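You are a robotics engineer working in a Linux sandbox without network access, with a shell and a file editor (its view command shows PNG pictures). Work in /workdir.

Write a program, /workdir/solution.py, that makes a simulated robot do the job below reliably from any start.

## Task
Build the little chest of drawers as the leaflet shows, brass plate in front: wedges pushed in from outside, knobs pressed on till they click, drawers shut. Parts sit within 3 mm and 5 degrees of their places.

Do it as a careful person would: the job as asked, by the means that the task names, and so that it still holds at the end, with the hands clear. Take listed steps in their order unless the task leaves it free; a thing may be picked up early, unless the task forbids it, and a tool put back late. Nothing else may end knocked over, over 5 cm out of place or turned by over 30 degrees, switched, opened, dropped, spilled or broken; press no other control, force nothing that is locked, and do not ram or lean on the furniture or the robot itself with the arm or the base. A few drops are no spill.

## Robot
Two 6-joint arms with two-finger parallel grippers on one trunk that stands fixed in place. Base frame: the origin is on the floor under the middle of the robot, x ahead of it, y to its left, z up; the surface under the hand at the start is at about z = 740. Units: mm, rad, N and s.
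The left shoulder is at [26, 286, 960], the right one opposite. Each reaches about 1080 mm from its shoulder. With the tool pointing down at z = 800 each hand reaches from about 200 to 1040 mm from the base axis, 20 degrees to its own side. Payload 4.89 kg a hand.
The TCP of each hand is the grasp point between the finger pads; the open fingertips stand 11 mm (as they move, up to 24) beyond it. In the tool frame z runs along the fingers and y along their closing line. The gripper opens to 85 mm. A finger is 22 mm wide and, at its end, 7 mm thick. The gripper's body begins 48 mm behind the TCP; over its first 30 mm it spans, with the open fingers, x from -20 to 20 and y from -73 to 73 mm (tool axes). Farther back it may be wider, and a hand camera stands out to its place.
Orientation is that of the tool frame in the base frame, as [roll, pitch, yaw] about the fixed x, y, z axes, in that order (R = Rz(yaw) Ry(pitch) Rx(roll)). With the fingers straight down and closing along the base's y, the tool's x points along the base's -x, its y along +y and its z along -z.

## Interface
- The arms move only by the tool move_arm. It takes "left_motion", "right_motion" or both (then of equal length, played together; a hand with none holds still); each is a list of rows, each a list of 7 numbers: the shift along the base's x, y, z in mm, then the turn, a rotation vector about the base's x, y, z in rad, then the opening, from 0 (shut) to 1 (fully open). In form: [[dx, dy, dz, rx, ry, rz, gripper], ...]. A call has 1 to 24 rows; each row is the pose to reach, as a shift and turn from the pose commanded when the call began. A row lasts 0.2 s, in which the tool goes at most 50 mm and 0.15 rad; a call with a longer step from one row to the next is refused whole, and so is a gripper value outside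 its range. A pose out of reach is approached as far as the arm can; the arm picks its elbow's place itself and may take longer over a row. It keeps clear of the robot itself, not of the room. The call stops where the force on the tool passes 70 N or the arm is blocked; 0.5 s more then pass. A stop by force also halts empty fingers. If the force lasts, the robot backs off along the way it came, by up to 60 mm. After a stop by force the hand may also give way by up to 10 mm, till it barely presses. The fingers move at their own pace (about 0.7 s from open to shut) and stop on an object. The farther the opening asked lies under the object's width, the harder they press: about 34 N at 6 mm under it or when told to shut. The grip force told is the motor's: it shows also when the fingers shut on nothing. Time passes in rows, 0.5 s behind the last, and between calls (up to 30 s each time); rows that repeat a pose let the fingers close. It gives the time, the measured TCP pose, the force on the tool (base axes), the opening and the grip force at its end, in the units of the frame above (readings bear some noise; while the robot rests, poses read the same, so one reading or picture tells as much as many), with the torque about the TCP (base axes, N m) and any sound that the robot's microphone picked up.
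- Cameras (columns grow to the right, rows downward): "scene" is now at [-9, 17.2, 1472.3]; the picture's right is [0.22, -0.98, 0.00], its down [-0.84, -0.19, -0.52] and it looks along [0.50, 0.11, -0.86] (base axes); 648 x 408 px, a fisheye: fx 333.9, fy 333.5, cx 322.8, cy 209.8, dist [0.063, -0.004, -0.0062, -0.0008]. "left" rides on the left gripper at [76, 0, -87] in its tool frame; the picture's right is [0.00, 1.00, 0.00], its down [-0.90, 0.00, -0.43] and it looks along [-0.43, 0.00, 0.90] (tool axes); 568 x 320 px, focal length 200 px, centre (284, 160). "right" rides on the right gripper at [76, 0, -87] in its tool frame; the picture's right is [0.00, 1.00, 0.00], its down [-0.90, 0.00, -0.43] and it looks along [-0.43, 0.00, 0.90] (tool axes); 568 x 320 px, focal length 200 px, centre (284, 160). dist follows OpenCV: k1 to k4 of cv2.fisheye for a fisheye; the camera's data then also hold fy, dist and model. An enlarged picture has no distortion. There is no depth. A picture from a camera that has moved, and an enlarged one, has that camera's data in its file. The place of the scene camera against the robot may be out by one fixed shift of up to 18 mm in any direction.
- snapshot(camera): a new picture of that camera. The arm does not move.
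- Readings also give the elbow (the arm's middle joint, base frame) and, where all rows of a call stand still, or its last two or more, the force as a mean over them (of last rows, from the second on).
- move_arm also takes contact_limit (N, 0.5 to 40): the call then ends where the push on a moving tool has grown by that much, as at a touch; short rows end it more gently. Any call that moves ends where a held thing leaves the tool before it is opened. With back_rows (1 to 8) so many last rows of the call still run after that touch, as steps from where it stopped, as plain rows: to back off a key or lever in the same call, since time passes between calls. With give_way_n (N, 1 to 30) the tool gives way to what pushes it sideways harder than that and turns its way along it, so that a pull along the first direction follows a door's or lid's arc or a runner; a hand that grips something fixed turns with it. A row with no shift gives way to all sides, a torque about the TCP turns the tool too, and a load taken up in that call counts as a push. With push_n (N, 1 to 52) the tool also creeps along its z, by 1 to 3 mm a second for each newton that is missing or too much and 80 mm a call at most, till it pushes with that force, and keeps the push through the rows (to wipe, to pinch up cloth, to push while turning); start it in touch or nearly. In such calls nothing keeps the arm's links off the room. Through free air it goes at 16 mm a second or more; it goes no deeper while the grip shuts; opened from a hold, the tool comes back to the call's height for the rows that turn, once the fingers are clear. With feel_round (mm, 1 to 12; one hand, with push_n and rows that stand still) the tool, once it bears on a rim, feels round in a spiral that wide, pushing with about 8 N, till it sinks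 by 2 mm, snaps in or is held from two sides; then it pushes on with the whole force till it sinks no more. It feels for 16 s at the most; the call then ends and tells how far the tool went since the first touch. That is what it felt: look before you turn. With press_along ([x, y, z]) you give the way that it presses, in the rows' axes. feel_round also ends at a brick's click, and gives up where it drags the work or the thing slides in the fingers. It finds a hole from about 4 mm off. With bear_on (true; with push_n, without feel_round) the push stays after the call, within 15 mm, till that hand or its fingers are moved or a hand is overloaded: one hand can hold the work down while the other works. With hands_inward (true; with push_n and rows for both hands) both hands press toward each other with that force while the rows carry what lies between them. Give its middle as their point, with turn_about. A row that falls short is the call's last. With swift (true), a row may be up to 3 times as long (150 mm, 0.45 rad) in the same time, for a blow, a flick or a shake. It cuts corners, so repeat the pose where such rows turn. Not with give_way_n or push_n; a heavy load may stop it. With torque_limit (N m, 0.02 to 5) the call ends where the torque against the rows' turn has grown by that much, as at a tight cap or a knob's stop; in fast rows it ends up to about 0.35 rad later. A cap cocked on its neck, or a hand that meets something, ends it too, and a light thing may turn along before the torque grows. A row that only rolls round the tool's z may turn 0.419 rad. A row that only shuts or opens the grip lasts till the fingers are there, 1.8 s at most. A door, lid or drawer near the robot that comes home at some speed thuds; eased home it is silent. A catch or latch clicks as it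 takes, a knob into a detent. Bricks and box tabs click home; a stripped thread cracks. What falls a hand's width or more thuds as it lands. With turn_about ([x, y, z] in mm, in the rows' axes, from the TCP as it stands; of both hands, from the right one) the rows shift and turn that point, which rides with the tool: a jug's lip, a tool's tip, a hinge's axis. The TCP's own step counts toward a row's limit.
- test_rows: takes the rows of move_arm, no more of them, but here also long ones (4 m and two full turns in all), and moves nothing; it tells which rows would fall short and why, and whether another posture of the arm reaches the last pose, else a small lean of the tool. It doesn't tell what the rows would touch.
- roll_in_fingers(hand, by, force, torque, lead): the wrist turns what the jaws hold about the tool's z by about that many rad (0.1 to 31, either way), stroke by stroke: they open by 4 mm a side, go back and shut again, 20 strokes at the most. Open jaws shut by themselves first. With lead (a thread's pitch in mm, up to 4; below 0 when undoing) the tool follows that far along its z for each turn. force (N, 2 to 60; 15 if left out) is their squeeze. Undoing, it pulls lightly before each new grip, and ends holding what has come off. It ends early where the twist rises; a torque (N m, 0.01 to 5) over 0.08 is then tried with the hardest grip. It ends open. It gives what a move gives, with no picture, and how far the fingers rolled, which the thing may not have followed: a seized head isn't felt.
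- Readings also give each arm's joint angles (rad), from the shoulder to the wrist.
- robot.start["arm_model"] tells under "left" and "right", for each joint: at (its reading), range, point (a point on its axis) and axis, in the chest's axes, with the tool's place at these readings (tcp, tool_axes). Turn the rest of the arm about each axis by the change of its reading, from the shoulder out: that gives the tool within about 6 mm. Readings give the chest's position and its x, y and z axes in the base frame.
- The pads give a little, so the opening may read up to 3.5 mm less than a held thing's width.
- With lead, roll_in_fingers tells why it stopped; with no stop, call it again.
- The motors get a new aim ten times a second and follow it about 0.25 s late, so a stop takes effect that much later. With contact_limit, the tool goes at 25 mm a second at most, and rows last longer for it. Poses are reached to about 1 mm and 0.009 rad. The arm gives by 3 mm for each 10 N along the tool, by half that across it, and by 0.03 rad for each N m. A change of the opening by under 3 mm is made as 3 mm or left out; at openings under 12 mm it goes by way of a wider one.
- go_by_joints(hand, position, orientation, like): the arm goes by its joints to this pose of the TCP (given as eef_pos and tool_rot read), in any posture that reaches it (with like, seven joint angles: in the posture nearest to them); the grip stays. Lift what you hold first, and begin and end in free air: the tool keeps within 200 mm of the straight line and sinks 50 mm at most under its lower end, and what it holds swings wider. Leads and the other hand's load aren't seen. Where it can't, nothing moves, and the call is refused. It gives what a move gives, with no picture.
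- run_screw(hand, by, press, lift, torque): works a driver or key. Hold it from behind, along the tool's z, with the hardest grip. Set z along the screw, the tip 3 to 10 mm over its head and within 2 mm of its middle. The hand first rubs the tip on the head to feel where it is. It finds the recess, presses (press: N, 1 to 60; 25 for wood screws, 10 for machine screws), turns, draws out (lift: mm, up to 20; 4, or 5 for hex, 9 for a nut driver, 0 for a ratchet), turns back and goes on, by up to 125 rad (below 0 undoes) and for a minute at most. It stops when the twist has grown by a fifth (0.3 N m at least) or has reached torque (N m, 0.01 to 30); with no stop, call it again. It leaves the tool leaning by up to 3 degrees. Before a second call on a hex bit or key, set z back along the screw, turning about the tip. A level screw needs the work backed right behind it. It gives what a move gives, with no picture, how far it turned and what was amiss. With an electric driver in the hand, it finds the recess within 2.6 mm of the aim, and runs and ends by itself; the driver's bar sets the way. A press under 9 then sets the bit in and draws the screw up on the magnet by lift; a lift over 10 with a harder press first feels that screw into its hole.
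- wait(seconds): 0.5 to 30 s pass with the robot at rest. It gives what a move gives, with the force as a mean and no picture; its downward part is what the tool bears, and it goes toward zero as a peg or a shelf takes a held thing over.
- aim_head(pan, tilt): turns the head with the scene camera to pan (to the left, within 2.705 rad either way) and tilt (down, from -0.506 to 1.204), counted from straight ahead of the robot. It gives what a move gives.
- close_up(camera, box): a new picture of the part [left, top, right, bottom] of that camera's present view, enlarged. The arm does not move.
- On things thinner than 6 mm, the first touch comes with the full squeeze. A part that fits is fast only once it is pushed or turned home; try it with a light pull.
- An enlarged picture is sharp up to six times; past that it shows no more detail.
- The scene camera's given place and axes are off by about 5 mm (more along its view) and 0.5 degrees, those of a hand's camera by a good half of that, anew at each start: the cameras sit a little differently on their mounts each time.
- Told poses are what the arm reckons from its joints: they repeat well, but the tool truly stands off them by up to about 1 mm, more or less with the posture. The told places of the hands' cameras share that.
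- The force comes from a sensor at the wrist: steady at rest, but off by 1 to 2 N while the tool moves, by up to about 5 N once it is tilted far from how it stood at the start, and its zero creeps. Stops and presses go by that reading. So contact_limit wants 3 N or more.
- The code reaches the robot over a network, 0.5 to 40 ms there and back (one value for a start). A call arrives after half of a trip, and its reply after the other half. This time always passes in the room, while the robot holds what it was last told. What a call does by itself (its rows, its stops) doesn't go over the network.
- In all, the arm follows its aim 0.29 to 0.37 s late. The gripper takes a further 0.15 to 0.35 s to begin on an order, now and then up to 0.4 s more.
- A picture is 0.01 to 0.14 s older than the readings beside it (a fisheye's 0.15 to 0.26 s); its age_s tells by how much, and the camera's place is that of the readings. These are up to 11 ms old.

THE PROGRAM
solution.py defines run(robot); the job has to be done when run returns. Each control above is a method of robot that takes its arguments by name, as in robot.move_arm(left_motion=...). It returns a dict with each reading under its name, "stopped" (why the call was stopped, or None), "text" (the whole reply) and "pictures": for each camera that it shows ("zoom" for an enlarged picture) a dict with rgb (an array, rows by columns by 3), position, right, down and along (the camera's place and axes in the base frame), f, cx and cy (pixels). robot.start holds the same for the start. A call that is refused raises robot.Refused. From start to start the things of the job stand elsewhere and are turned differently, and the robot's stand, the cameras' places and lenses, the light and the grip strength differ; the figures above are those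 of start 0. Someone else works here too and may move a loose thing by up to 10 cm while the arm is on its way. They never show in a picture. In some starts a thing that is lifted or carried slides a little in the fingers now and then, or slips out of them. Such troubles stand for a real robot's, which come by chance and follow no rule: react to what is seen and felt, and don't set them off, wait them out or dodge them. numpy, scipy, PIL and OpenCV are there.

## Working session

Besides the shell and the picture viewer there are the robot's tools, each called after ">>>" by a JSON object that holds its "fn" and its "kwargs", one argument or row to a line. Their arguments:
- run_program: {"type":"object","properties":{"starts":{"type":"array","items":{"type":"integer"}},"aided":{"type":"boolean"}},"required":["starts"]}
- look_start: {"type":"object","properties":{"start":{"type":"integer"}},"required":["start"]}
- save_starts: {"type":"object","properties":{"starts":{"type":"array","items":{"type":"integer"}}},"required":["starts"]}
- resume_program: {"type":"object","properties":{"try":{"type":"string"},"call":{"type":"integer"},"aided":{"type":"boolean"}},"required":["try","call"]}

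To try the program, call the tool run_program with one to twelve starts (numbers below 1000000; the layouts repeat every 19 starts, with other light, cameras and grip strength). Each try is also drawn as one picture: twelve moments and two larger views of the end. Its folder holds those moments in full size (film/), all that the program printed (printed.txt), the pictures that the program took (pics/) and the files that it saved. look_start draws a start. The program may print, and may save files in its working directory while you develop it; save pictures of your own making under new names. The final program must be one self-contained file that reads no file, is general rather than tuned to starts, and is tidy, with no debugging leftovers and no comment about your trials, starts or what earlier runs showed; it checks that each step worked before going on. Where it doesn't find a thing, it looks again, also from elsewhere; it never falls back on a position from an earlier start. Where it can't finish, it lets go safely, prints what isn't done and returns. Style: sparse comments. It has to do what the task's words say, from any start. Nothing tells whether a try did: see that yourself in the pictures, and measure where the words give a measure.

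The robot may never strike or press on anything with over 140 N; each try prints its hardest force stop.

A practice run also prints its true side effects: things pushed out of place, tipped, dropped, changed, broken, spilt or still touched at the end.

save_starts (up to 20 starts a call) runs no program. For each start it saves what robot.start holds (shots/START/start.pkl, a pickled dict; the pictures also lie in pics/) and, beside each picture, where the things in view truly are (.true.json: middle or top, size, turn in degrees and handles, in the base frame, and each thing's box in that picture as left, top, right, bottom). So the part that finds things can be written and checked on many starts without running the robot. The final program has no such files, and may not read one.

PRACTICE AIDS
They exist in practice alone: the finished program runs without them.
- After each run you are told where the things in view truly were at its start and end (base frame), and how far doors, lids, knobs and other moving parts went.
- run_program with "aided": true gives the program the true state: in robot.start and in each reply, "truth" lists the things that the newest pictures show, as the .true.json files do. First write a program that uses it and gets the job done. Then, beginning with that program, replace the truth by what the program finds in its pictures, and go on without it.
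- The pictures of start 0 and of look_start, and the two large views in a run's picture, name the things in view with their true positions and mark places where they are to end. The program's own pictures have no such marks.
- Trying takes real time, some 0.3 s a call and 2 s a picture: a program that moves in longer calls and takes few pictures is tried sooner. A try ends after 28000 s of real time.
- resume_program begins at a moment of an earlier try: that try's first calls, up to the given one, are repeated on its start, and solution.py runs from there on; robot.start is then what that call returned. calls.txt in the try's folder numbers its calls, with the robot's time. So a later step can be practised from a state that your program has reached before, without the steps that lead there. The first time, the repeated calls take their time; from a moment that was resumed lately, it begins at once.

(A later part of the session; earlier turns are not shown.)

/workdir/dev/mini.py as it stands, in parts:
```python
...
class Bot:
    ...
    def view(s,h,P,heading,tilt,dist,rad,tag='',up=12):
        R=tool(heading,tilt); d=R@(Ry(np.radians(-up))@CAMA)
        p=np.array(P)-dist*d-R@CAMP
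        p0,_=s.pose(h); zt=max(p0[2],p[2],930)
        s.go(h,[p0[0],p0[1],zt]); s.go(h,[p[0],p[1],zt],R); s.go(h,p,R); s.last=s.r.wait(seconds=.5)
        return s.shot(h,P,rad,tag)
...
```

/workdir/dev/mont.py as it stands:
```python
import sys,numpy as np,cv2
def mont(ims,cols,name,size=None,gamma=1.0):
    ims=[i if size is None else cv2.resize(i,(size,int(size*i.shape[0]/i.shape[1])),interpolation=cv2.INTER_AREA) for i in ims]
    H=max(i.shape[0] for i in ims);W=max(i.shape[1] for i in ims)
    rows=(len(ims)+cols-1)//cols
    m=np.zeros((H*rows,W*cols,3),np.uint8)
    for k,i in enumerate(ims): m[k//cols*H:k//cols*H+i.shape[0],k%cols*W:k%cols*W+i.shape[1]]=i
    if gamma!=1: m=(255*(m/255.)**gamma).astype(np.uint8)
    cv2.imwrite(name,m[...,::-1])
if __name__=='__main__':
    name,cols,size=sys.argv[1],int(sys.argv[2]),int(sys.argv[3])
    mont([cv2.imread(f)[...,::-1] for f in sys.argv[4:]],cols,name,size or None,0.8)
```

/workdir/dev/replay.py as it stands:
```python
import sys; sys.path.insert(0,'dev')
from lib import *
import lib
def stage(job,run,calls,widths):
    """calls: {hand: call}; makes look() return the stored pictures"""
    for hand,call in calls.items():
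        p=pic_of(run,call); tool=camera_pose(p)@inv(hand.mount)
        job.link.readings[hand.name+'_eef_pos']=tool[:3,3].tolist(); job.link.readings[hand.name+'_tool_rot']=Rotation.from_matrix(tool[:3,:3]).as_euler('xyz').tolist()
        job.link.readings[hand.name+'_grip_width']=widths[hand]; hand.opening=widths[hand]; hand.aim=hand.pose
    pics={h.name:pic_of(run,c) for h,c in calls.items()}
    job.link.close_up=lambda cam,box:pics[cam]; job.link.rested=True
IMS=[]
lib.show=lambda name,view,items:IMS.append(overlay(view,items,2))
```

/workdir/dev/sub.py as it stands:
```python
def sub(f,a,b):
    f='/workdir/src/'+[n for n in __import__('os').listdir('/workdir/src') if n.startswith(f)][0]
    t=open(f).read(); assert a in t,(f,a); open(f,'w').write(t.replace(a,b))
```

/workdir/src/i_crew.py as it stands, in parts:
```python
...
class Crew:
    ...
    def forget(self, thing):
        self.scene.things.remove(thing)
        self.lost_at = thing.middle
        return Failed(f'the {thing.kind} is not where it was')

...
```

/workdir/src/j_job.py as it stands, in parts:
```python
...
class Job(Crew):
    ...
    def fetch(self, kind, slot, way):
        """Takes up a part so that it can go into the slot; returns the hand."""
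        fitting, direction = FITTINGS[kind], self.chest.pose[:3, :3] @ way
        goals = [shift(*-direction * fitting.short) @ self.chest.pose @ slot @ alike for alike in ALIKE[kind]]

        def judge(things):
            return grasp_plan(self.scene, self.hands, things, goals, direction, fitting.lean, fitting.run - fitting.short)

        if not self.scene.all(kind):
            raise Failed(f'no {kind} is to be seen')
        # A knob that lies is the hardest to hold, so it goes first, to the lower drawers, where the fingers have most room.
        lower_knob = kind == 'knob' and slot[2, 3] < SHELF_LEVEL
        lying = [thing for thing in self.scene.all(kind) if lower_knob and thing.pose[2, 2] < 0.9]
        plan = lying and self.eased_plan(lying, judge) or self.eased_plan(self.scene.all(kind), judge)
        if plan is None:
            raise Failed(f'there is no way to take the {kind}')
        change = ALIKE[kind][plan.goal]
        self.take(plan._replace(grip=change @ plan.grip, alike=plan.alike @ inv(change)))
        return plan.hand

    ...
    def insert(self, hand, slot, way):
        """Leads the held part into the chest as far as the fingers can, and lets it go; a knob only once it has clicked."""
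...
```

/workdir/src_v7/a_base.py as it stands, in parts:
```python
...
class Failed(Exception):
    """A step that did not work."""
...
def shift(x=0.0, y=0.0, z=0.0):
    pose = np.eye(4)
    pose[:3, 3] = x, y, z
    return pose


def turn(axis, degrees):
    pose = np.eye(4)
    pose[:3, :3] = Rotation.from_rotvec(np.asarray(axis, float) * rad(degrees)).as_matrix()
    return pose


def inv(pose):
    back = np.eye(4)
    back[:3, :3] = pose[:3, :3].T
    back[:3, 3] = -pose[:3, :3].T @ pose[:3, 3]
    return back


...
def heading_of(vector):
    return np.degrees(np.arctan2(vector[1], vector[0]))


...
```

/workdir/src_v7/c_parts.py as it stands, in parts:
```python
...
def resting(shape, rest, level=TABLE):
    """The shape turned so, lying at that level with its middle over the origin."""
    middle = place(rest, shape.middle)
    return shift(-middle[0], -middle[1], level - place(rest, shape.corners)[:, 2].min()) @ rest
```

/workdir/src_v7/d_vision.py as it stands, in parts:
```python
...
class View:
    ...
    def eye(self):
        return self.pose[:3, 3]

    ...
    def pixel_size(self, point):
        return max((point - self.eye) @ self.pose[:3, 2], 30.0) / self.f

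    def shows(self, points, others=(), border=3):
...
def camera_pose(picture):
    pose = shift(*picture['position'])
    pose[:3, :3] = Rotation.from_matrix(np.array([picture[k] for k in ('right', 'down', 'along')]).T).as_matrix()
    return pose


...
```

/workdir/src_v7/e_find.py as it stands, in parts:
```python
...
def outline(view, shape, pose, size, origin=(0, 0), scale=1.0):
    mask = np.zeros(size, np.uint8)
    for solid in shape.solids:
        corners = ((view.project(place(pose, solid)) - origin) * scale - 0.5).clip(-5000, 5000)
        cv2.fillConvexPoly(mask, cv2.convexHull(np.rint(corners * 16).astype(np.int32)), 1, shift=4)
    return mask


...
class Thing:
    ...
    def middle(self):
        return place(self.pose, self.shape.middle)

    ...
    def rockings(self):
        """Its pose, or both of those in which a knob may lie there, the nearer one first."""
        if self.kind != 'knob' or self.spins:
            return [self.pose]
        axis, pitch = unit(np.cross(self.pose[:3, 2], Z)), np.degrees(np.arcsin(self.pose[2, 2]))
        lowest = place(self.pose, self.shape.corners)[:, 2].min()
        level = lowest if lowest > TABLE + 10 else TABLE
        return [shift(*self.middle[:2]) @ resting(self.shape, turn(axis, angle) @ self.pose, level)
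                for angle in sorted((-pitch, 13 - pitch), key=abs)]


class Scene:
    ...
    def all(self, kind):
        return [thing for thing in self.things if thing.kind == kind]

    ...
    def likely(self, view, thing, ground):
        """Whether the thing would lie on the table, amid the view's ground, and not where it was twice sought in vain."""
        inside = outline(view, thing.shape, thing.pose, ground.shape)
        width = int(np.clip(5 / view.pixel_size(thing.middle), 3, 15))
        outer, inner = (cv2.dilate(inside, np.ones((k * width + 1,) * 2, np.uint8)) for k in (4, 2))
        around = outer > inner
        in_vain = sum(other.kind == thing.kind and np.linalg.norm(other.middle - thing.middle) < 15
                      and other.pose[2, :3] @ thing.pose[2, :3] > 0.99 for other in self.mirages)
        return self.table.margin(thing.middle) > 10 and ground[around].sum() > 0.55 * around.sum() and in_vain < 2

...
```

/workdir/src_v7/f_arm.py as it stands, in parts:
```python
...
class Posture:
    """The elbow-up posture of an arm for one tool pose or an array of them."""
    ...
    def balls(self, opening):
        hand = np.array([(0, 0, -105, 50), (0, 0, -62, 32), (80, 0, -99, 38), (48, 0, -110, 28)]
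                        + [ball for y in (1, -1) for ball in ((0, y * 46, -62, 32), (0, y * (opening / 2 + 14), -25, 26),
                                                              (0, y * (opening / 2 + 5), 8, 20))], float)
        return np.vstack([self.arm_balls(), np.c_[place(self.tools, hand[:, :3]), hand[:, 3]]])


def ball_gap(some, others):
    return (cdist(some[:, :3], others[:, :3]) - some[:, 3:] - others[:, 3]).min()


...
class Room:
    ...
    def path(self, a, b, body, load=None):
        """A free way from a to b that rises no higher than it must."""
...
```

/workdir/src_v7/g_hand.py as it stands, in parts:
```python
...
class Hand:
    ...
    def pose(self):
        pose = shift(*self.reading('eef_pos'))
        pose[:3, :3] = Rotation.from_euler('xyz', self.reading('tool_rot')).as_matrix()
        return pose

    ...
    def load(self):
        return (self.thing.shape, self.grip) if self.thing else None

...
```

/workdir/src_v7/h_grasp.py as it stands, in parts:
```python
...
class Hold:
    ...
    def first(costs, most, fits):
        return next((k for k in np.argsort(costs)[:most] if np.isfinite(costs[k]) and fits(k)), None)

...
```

```bash
cd /workdir && cat > /tmp/ed.py <<'EOF'
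import sys; sys.path.insert(0,'dev')
from sub import sub
sub('e_', '''        """Its pose, or both of those in which a knob may lie there, the nearer one first."""
        if self.kind != 'knob' or self.spins:
''', '''        """Its pose, or two look-alike ones in which a wedge or a knob may lie there, the likelier one first."""
        if self.kind == 'wedge' and self.pose[2, 2] < 0.9:
            return [shift(*self.middle[:2]) @ resting(self.shape, turn(Z, heading_of(self.pose[:3, 0]))), self.pose]
        if self.kind != 'knob' or self.spins:
''')
sub('e_', '''        """Whether the thing would lie on the table, amid the view's ground, and not where it was twice sought in vain."""
        inside = outline(view, thing.shape, thing.pose, ground.shape)
        width = int(np.clip(5 / view.pixel_size(thing.middle), 3, 15))
''', '''        """Whether the thing would lie on the table, amid the view's ground, and not where it was twice sought in vain."""
        grain = view.pixel_size(thing.middle)
        if not view.shows(thing.middle[None], border=min(thing.shape.radius, 25) / grain).all():
            return False
        inside, width = outline(view, thing.shape, thing.pose, ground.shape), int(np.clip(5 / grain, 3, 15))
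''')
sub('j_', '''        if plan is None:
            raise Failed(f'there is no way to take the {kind}')
''', '''        if plan is None:
            for thing in self.scene.all(kind):
                self.forget(thing)  # it may not lie as it seemed to
            raise Failed(f'there is no way to take the {kind}')
''')
EOF
python3 /tmp/ed.py && timeout 550 python3 dev/rerun2.py 2>&1 | cut -c1-170; cat dev/build.py
```

```text
missing {} gone []
  inspect wedge [0.68] 242 [-3.08 -1.58 -0.32 -0.01 -0.01 -0.18]
  inspect wedge [0.71] 242 [-0.11  0.03 -0.16 -0.02 -0.01 -0.08]
  inspect wedge [0.68] 242 [-3.   -1.81 -0.24 -0.01 -0.01  0.19]
  inspect wedge [0.71] 242 [-0.14  0.02 -0.09 -0.02 -0.01 -0.07]
  inspect wedge [0.68 0.41] 242 [  1.83  -6.5   -7.22 -63.42 -63.22  -0.14]
  inspect wedge [0.71] 242 [-0.11  0.03 -0.16 -0.02 -0.01 -0.08]
  inspect wedge [0.68 0.56] 242 [  0.43  -3.72 -14.12 136.65 115.71  -0.  ]
  inspect wedge [0.71] 242 [-0.1   0.03 -0.17 -0.02 -0.01 -0.04]
  inspect wedge [0.68] 242 [-2.4  -1.15 -0.28 -0.01 -0.01  0.25]
  inspect wedge [0.71] 242 [-0.12  0.03 -0.13 -0.02 -0.01 -0.08]
[('leaflet', array([ 955., -157.,  876.])), ('plinth', array([757.,   8., 749.])), ('cover', array([653., 207., 756.])), ('rack', array([933., 217., 749.])), ('left side'
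---- rest 0
found ['rack']
  wedge [ 651.   -219.    746.95] x [-0.71 -0.71  0.  ] z [0. 0. 1.] False
  wedge [ 647.92 -220.58  746.63] x [-0.71 -0.7   0.  ] z [-0.  0.  1.] True
TAKE 1.1987138378995066
found []
  wedge [ 647.92 -220.58  746.63] x [-0.71 -0.7   0.  ] z [-0.  0.  1.] True
  wedge [ 647.81 -220.55  746.47] x [-0.71 -0.7   0.  ] z [-0.  0.  1.] True
TAKE 1.2009389951693312
---- rest 1
found ['wedge']
  wedge [ 651.   -218.74  746.67] x [-0.71 -0.7   0.  ] z [0. 0. 1.] False
  wedge [ 648.   -220.55  746.43] x [-0.71 -0.7   0.  ] z [-0.  0.  1.] True
TAKE 1.1985740089690893
found []
  wedge [ 648.   -220.55  746.43] x [-0.71 -0.7   0.  ] z [-0.  0.  1.] True
  wedge [ 647.86 -220.53  746.33] x [-0.71 -0.7   0.  ] z [-0.  0.  1.] True
TAKE 1.2006197755239056
---- rest 2
found []
  wedge [ 651.  -219.   746.9] x [-0.71 -0.71  0.  ] z [ 0.71 -0.71  0.  ] False
  wedge [ 647.92 -220.58  746.63] x [-0.71 -0.7   0.  ] z [-0.  0.  1.] True
TAKE 1.1987138378995066
found []
  wedge [ 647.92 -220.58  746.63] x [-0.71 -0.7   0.  ] z [-0.  0.  1.] True
  wedge [ 647.81 -220.55  746.47] x [-0.71 -0.7   0.  ] z [-0.  0.  1.] True
TAKE 1.2009389951693312
---- rest 3
found ['wedge']
  wedge [ 647.47 -216.86  746.89] x [-0.81 -0.58  0.  ] z [-0.  0. -1.] False
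  wedge [ 647.9  -220.58  746.67] x [-0.71 -0.7   0.  ] z [-0.  0.  1.] True
TAKE 1.199560736477997
found []
  wedge [ 647.9  -220.58  746.67] x [-0.71 -0.7   0.  ] z [-0.  0.  1.] True
  wedge [ 647.8  -220.55  746.49] x [-0.71 -0.7   0.  ] z [-0.  0.  1.] True
TAKE 1.2008281457086476
---- rest 4
found ['wedge']
  wedge [ 650.37 -219.42  746.81] x [-0.71 -0.7   0.  ] z [0. 0. 1.] False
  wedge [ 647.96 -220.57  746.53] x [-0.71 -0.71  0.  ] z [-0.  0.  1.] True
TAKE 1.1984036631907153
found []
  wedge [ 647.96 -220.57  746.53] x [-0.71 -0.71  0.  ] z [-0.  0.  1.] True
  wedge [ 647.84 -220.54  746.4 ] x [-0.71 -0.7   0.  ] z [-0.  0.  1.] True
TAKE 1.200694629757168
import glob,sys,re
files=sorted(glob.glob('/workdir/src/*.py'))
final=sys.argv[1:]==['final']
text=''.join(open(f).read() for f in files if not (final and f.endswith('a_dev.py')))
if final:
    text=re.sub(r'^ *(for k in views: )?(note|show|heard|truly|count_call|checkpoint|trace)\(.*\n','',text,flags=re.M)
elif len(sys.argv)>1:
    text=text.replace('    Job(robot).build()',f"    load_job('/workdir/runs/{sys.argv[1]}/state{sys.argv[2]}.pkl', robot).build()")
open('/workdir/solution.py','w').write(text)
compile(text,'solution.py','exec')
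```

```bash
cd /workdir && cat > solution.py <<'EOF'
def run(robot):
    print(robot.start['text'])
EOF
```

```text
(no output)
```

>>> {"fn": "resume_program", "kwargs": {
  "try": "027_start90085",
  "call": 206
}}

```text
start 90085: the program ran to its end; ended at 393 s after 0 calls; force stops 0; side effects: chest back is still touched; picture: runs/030_start90085/film.png
truly, at the start (base frame, mm): chest plinth middle [730.0, -6.0, 749.0], turned -42.0 degrees; left chest side middle [936.0, 132.0, 813.0], turned -128.0 degrees; right chest side middle [862.0, 38.0, 813.0], turned -128.0 degrees; chest partition middle [899.0, 85.0, 796.0], turned -128.0 degrees; chest backboard middle [963.0, 34.0, 789.0], turned -128.0 degrees; chest shelf middle [361.0, -207.0, 744.0], turned -155.0 degrees; chest shelf middle [434.0, -329.0, 744.0], turned -133.0 degrees; chest cover board middle [777.0, 223.0, 757.0], turned -127.0 degrees; tusk wedge middle [691.0, -283.0, 747.0], turned -126.0 degrees; tusk wedge middle [560.0, -260.0, 747.0], turned 96.0 degrees; small drawer middle [567.0, -57.0, 758.0], turned -128.0 degrees; small drawer middle [444.0, -66.0, 758.0], turned -152.0 degrees; small drawer middle [649.0, -155.0, 758.0], turned -104.0 degrees; small drawer middle [486.0, -193.0, 758.0], turned -131.0 degrees; drawer knob middle [531.0, -341.0, 763.0], turned -138.0 degrees; drawer knob middle [557.0, -369.0, 763.0], turned -138.0 degrees
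truly, at the end (base frame, mm): chest plinth middle [692.0, 20.0, 749.0], turned -70.0 degrees; left chest side middle [670.0, 80.0, 809.0], turned -70.0 degrees; right chest side middle [712.0, -41.0, 810.0], turned -70.0 degrees; chest partition middle [686.0, 18.0, 792.0], turned -70.0 degrees; chest backboard middle [726.0, 32.0, 883.0], turned -71.0 degrees; chest shelf middle [361.0, -207.0, 744.0], turned -155.0 degrees; chest shelf middle [434.0, -329.0, 744.0], turned -133.0 degrees; chest cover board middle [777.0, 223.0, 757.0], turned -127.0 degrees; tusk wedge middle [691.0, -283.0, 747.0], turned -126.0 degrees; tusk wedge middle [560.0, -260.0, 747.0], turned 96.0 degrees; small drawer middle [567.0, -57.0, 758.0], turned -128.0 degrees; small drawer middle [444.0, -66.0, 758.0], turned -152.0 degrees; small drawer middle [649.0, -155.0, 758.0], turned -104.0 degrees; small drawer middle [486.0, -193.0, 758.0], turned -131.0 degrees; board holder middle [884.0, 69.0, 751.0], turned -151.0 degrees; chest leaflet middle [831.0, -337.0, 873.0], turned -136.0 degrees
clock: 393.2
left_eef_pos: [776.4, 120.9, 960.1]
left_tool_rot: [-3.136, 0.785, 1.047]
left_ft_force: [0.1, -2.2, -1.1]
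left_wrist_torque: [0.08, 0.01, -0.08]
left_grip_width: 85.2
left_finger_force: 0.2
left_joint angles: [0.021, 0.881, 0.0, 0.831, 1.258, 0.906, -2.234]
left_elbow: [388.2, 406.0, 1230.0]
right_eef_pos: [733.1, 11.9, 925.7]
right_tool_rot: [3.133, 0.049, -1.231]
right_ft_force: [1.2, 0.3, 0.2]
right_wrist_torque: [0.15, -0.15, -0.06]
right_grip_width: 6.0
right_finger_force: 20.5
right_joint angles: [0.387, 0.803, 0.0, 0.993, 1.789, 1.522, -1.524]
right_elbow: [340.1, -298.0, 1255.1]
right joints allow a turn about the tool's z of: [4.538, -1.396]
chest position: [-0.1, 0.0, 960.0]
chest axes: [[1.0, 0.0, -0.0001], [0.0, 1.0, 0.0], [0.0001, 0.0, 1.0]]
head pan, tilt: [0.002, 0.901]
```

```bash
cd /workdir && python3 dev/build.py final && cat > /tmp/gap.py <<'EOF'
import sys; sys.path.insert(0,'dev')
from lib import *
def pose(p,r):
    m=shift(*p); m[:3,:3]=Rotation.from_euler('xyz',r).as_matrix(); return m
L=pose([776.4,120.9,960.1],[-3.136,0.785,1.047]); R=pose([733.1,11.9,925.7],[3.133,0.049,-1.231])
a=Posture(np.array([26,286,960.]),L).balls(85); b=Posture(np.array([26,-286,960.]),R).balls(6)
d=cdist(a[:,:3],b[:,:3])-a[:,3:]-b[:,3]
for k in np.argsort(d.ravel())[:6]:
    i,j=np.unravel_index(k,d.shape); print(i,j,len(a),d[i,j].round(),a[i].round(),b[j].round())
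print(Posture(np.array([26,-286,960.]),R).spare, Posture(np.array([26,-286,960.]),R).roll)
EOF
timeout 100 python3 /tmp/gap.py; cat dev/lib.py | head -40
```

```text
40 41 44 32.0 [815.  92. 954.  20.] [778.  25. 987.  32.]
39 41 44 43.0 [834. 108. 978.  26.] [778.  25. 987.  32.]
40 42 44 54.0 [815.  92. 954.  20.] [750.  16. 951.  26.]
38 41 44 63.0 [ 838.  136. 1004.   32.] [778.  25. 987.  32.]
40 35 44 68.0 [815.  92. 954.  20.] [735.   9. 988.  32.]
40 34 44 69.0 [815.  92. 954.  20.] [ 736.    7. 1031.   50.]
127.58555583686109 -97.58502578022954
import glob,os
_here=os.path.dirname(os.path.abspath(__file__))
for _f in sorted(glob.glob(_here+'/../src/*.py')): exec(compile(open(_f).read(),_f,'exec'))
LOG='/dev/stdout'
import pickle,sys,time
from mont import mont
def overlay(view,items,scale=2,gamma=.75,others=()):
    im=cv2.resize((255*(view.rgb/255.)**gamma).astype(np.uint8),None,fx=scale,fy=scale,interpolation=cv2.INTER_CUBIC)
    for k,(shape,pose) in enumerate(items):
        px,_,_=visible_edges(view,shape,pose,[o for j,o in enumerate(items) if j!=k]+list(others))
        col=[(0,255,255),(255,255,0),(255,0,255),(0,255,0),(60,60,255)][k%5]
        for u,v in px: cv2.circle(im,(int((u*scale-.5)*16),int((v*scale-.5)*16)),12,col,-1,cv2.LINE_AA,4)
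    return im
np.set_printoptions(precision=2,suppress=True,linewidth=160)
import json
from PIL import Image
def load_pic(path):
    d=json.load(open(path+'.json')); d['rgb']=np.array(Image.open(path+'.png').convert('RGB'))
    return d
def pic_of(run,call):
    ups=[int(l.split()[0]) for l in open(f'/workdir/runs/{run}/calls.txt') if l.split()[-1]=='close_up']
    files=sorted(glob.glob(f'/workdir/runs/{run}/pics/*_zoom.png'),key=lambda f:int(os.path.basename(f).split('_')[0]))
    return load_pic(files[ups.index(call)][:-4])
```

```bash
cd /workdir && cat > /tmp/gap2.py <<'EOF'
import sys; sys.path.insert(0,'dev')
from lib import *
mount=np.eye(4); mount[:3,3]=[76,0,-87]; mount[:3,:3]=Rotation.from_matrix(np.array([[0,1,0],[-0.9,0,-0.43],[-0.43,0,0.9]]).T).as_matrix()
out=[]
for run in sorted(glob.glob('runs/027_*')+glob.glob('runs/024_*')):
    ups=[int(l.split()[0]) for l in open(f'{run}/calls.txt') if l.split()[-1]=='close_up']
    files=sorted(glob.glob(f'{run}/pics/*_zoom.json'),key=lambda f:int(os.path.basename(f).split('_')[0]))
    js=[json.load(open(f)) for f in files]
    for k in range(len(js)-1):
        if ups[k+1]==ups[k]+1 and js[k]['position'][2]<1400:
            t=[camera_pose(j)@inv(mount) for j in js[k:k+2]]
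            best=[]
            for s in (1,-1):
                p=[Posture(np.array([26,286*s,960.]),t[0]),Posture(np.array([26,-286*s,960.]),t[1])]
                best.append(ball_gap(p[0].balls(14),p[1].balls(85)))
            out.append((max(best),run[5:],ups[k]))
print(js[0].keys(),len(out)); out.sort()
print(np.percentile([o[0] for o in out],[1,2,5,10,25,50]))
for o in out[:30]: print(round(o[0]),o[1],o[2],end='; ')
print([ (round(o[0]),o[2]) for o in out if o[1]=='027_start90085' and 190<o[2]<230], [ (round(o[0]),o[2]) for o in out if o[1]=='024_start3027' and 140<o[2]<200])
EOF
timeout 300 python3 /tmp/gap2.py
```

```text
dict_keys(['position', 'right', 'down', 'along', 'f', 'cx', 'cy', 'age_s']) 1213
[10.76 12.68 24.02 32.52 50.17 69.86]
3 027_start60491 586; 6 024_start10093 528; 8 024_start6059 473; 8 027_start70353 468; 8 027_start70353 427; 8 027_start99963 512; 9 024_start6059 433; 9 027_start99963 575; 10 024_start4035 479; 10 027_start90085 594; 10 024_start3027 573; 10 024_start7067 517; 11 027_start90085 631; 11 024_start3027 613; 11 027_start50610 502; 11 027_start21005 498; 11 027_start30867 198; 11 027_start21005 539; 11 027_start50610 447; 12 027_start80234 546; 12 027_start119709 446; 12 027_start90085 428; 12 024_start12111 533; 13 027_start30867 490; 13 027_start80234 505; 13 027_start99963 274; 13 027_start30867 449; 13 027_start119709 487; 14 024_start11101 532; 14 024_start11101 572; [(33, 191), (33, 193), (36, 192), (46, 198), (47, 229), (60, 223)] [(33, 180), (37, 181), (37, 179), (43, 195), (43, 188)]
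```

```bash
cd /workdir && python3 dev/build.py final && python3 dev/lint.py | head -5; python3 dev/build.py && python3 -c "
L=[0,1,2,5,7,8,18,17,6,3,13,10]
print([ (140000+9871*i)//19*19+l for i,l in enumerate(L)])"
```

```text
undefined []
attrs never read []
long Counter({120: 41})
trailing [] triple blank []
comments:
[139992, 149854, 159735, 169618, 179481, 189362, 199233, 209112, 218962, 228839, 238710, 248587]
```

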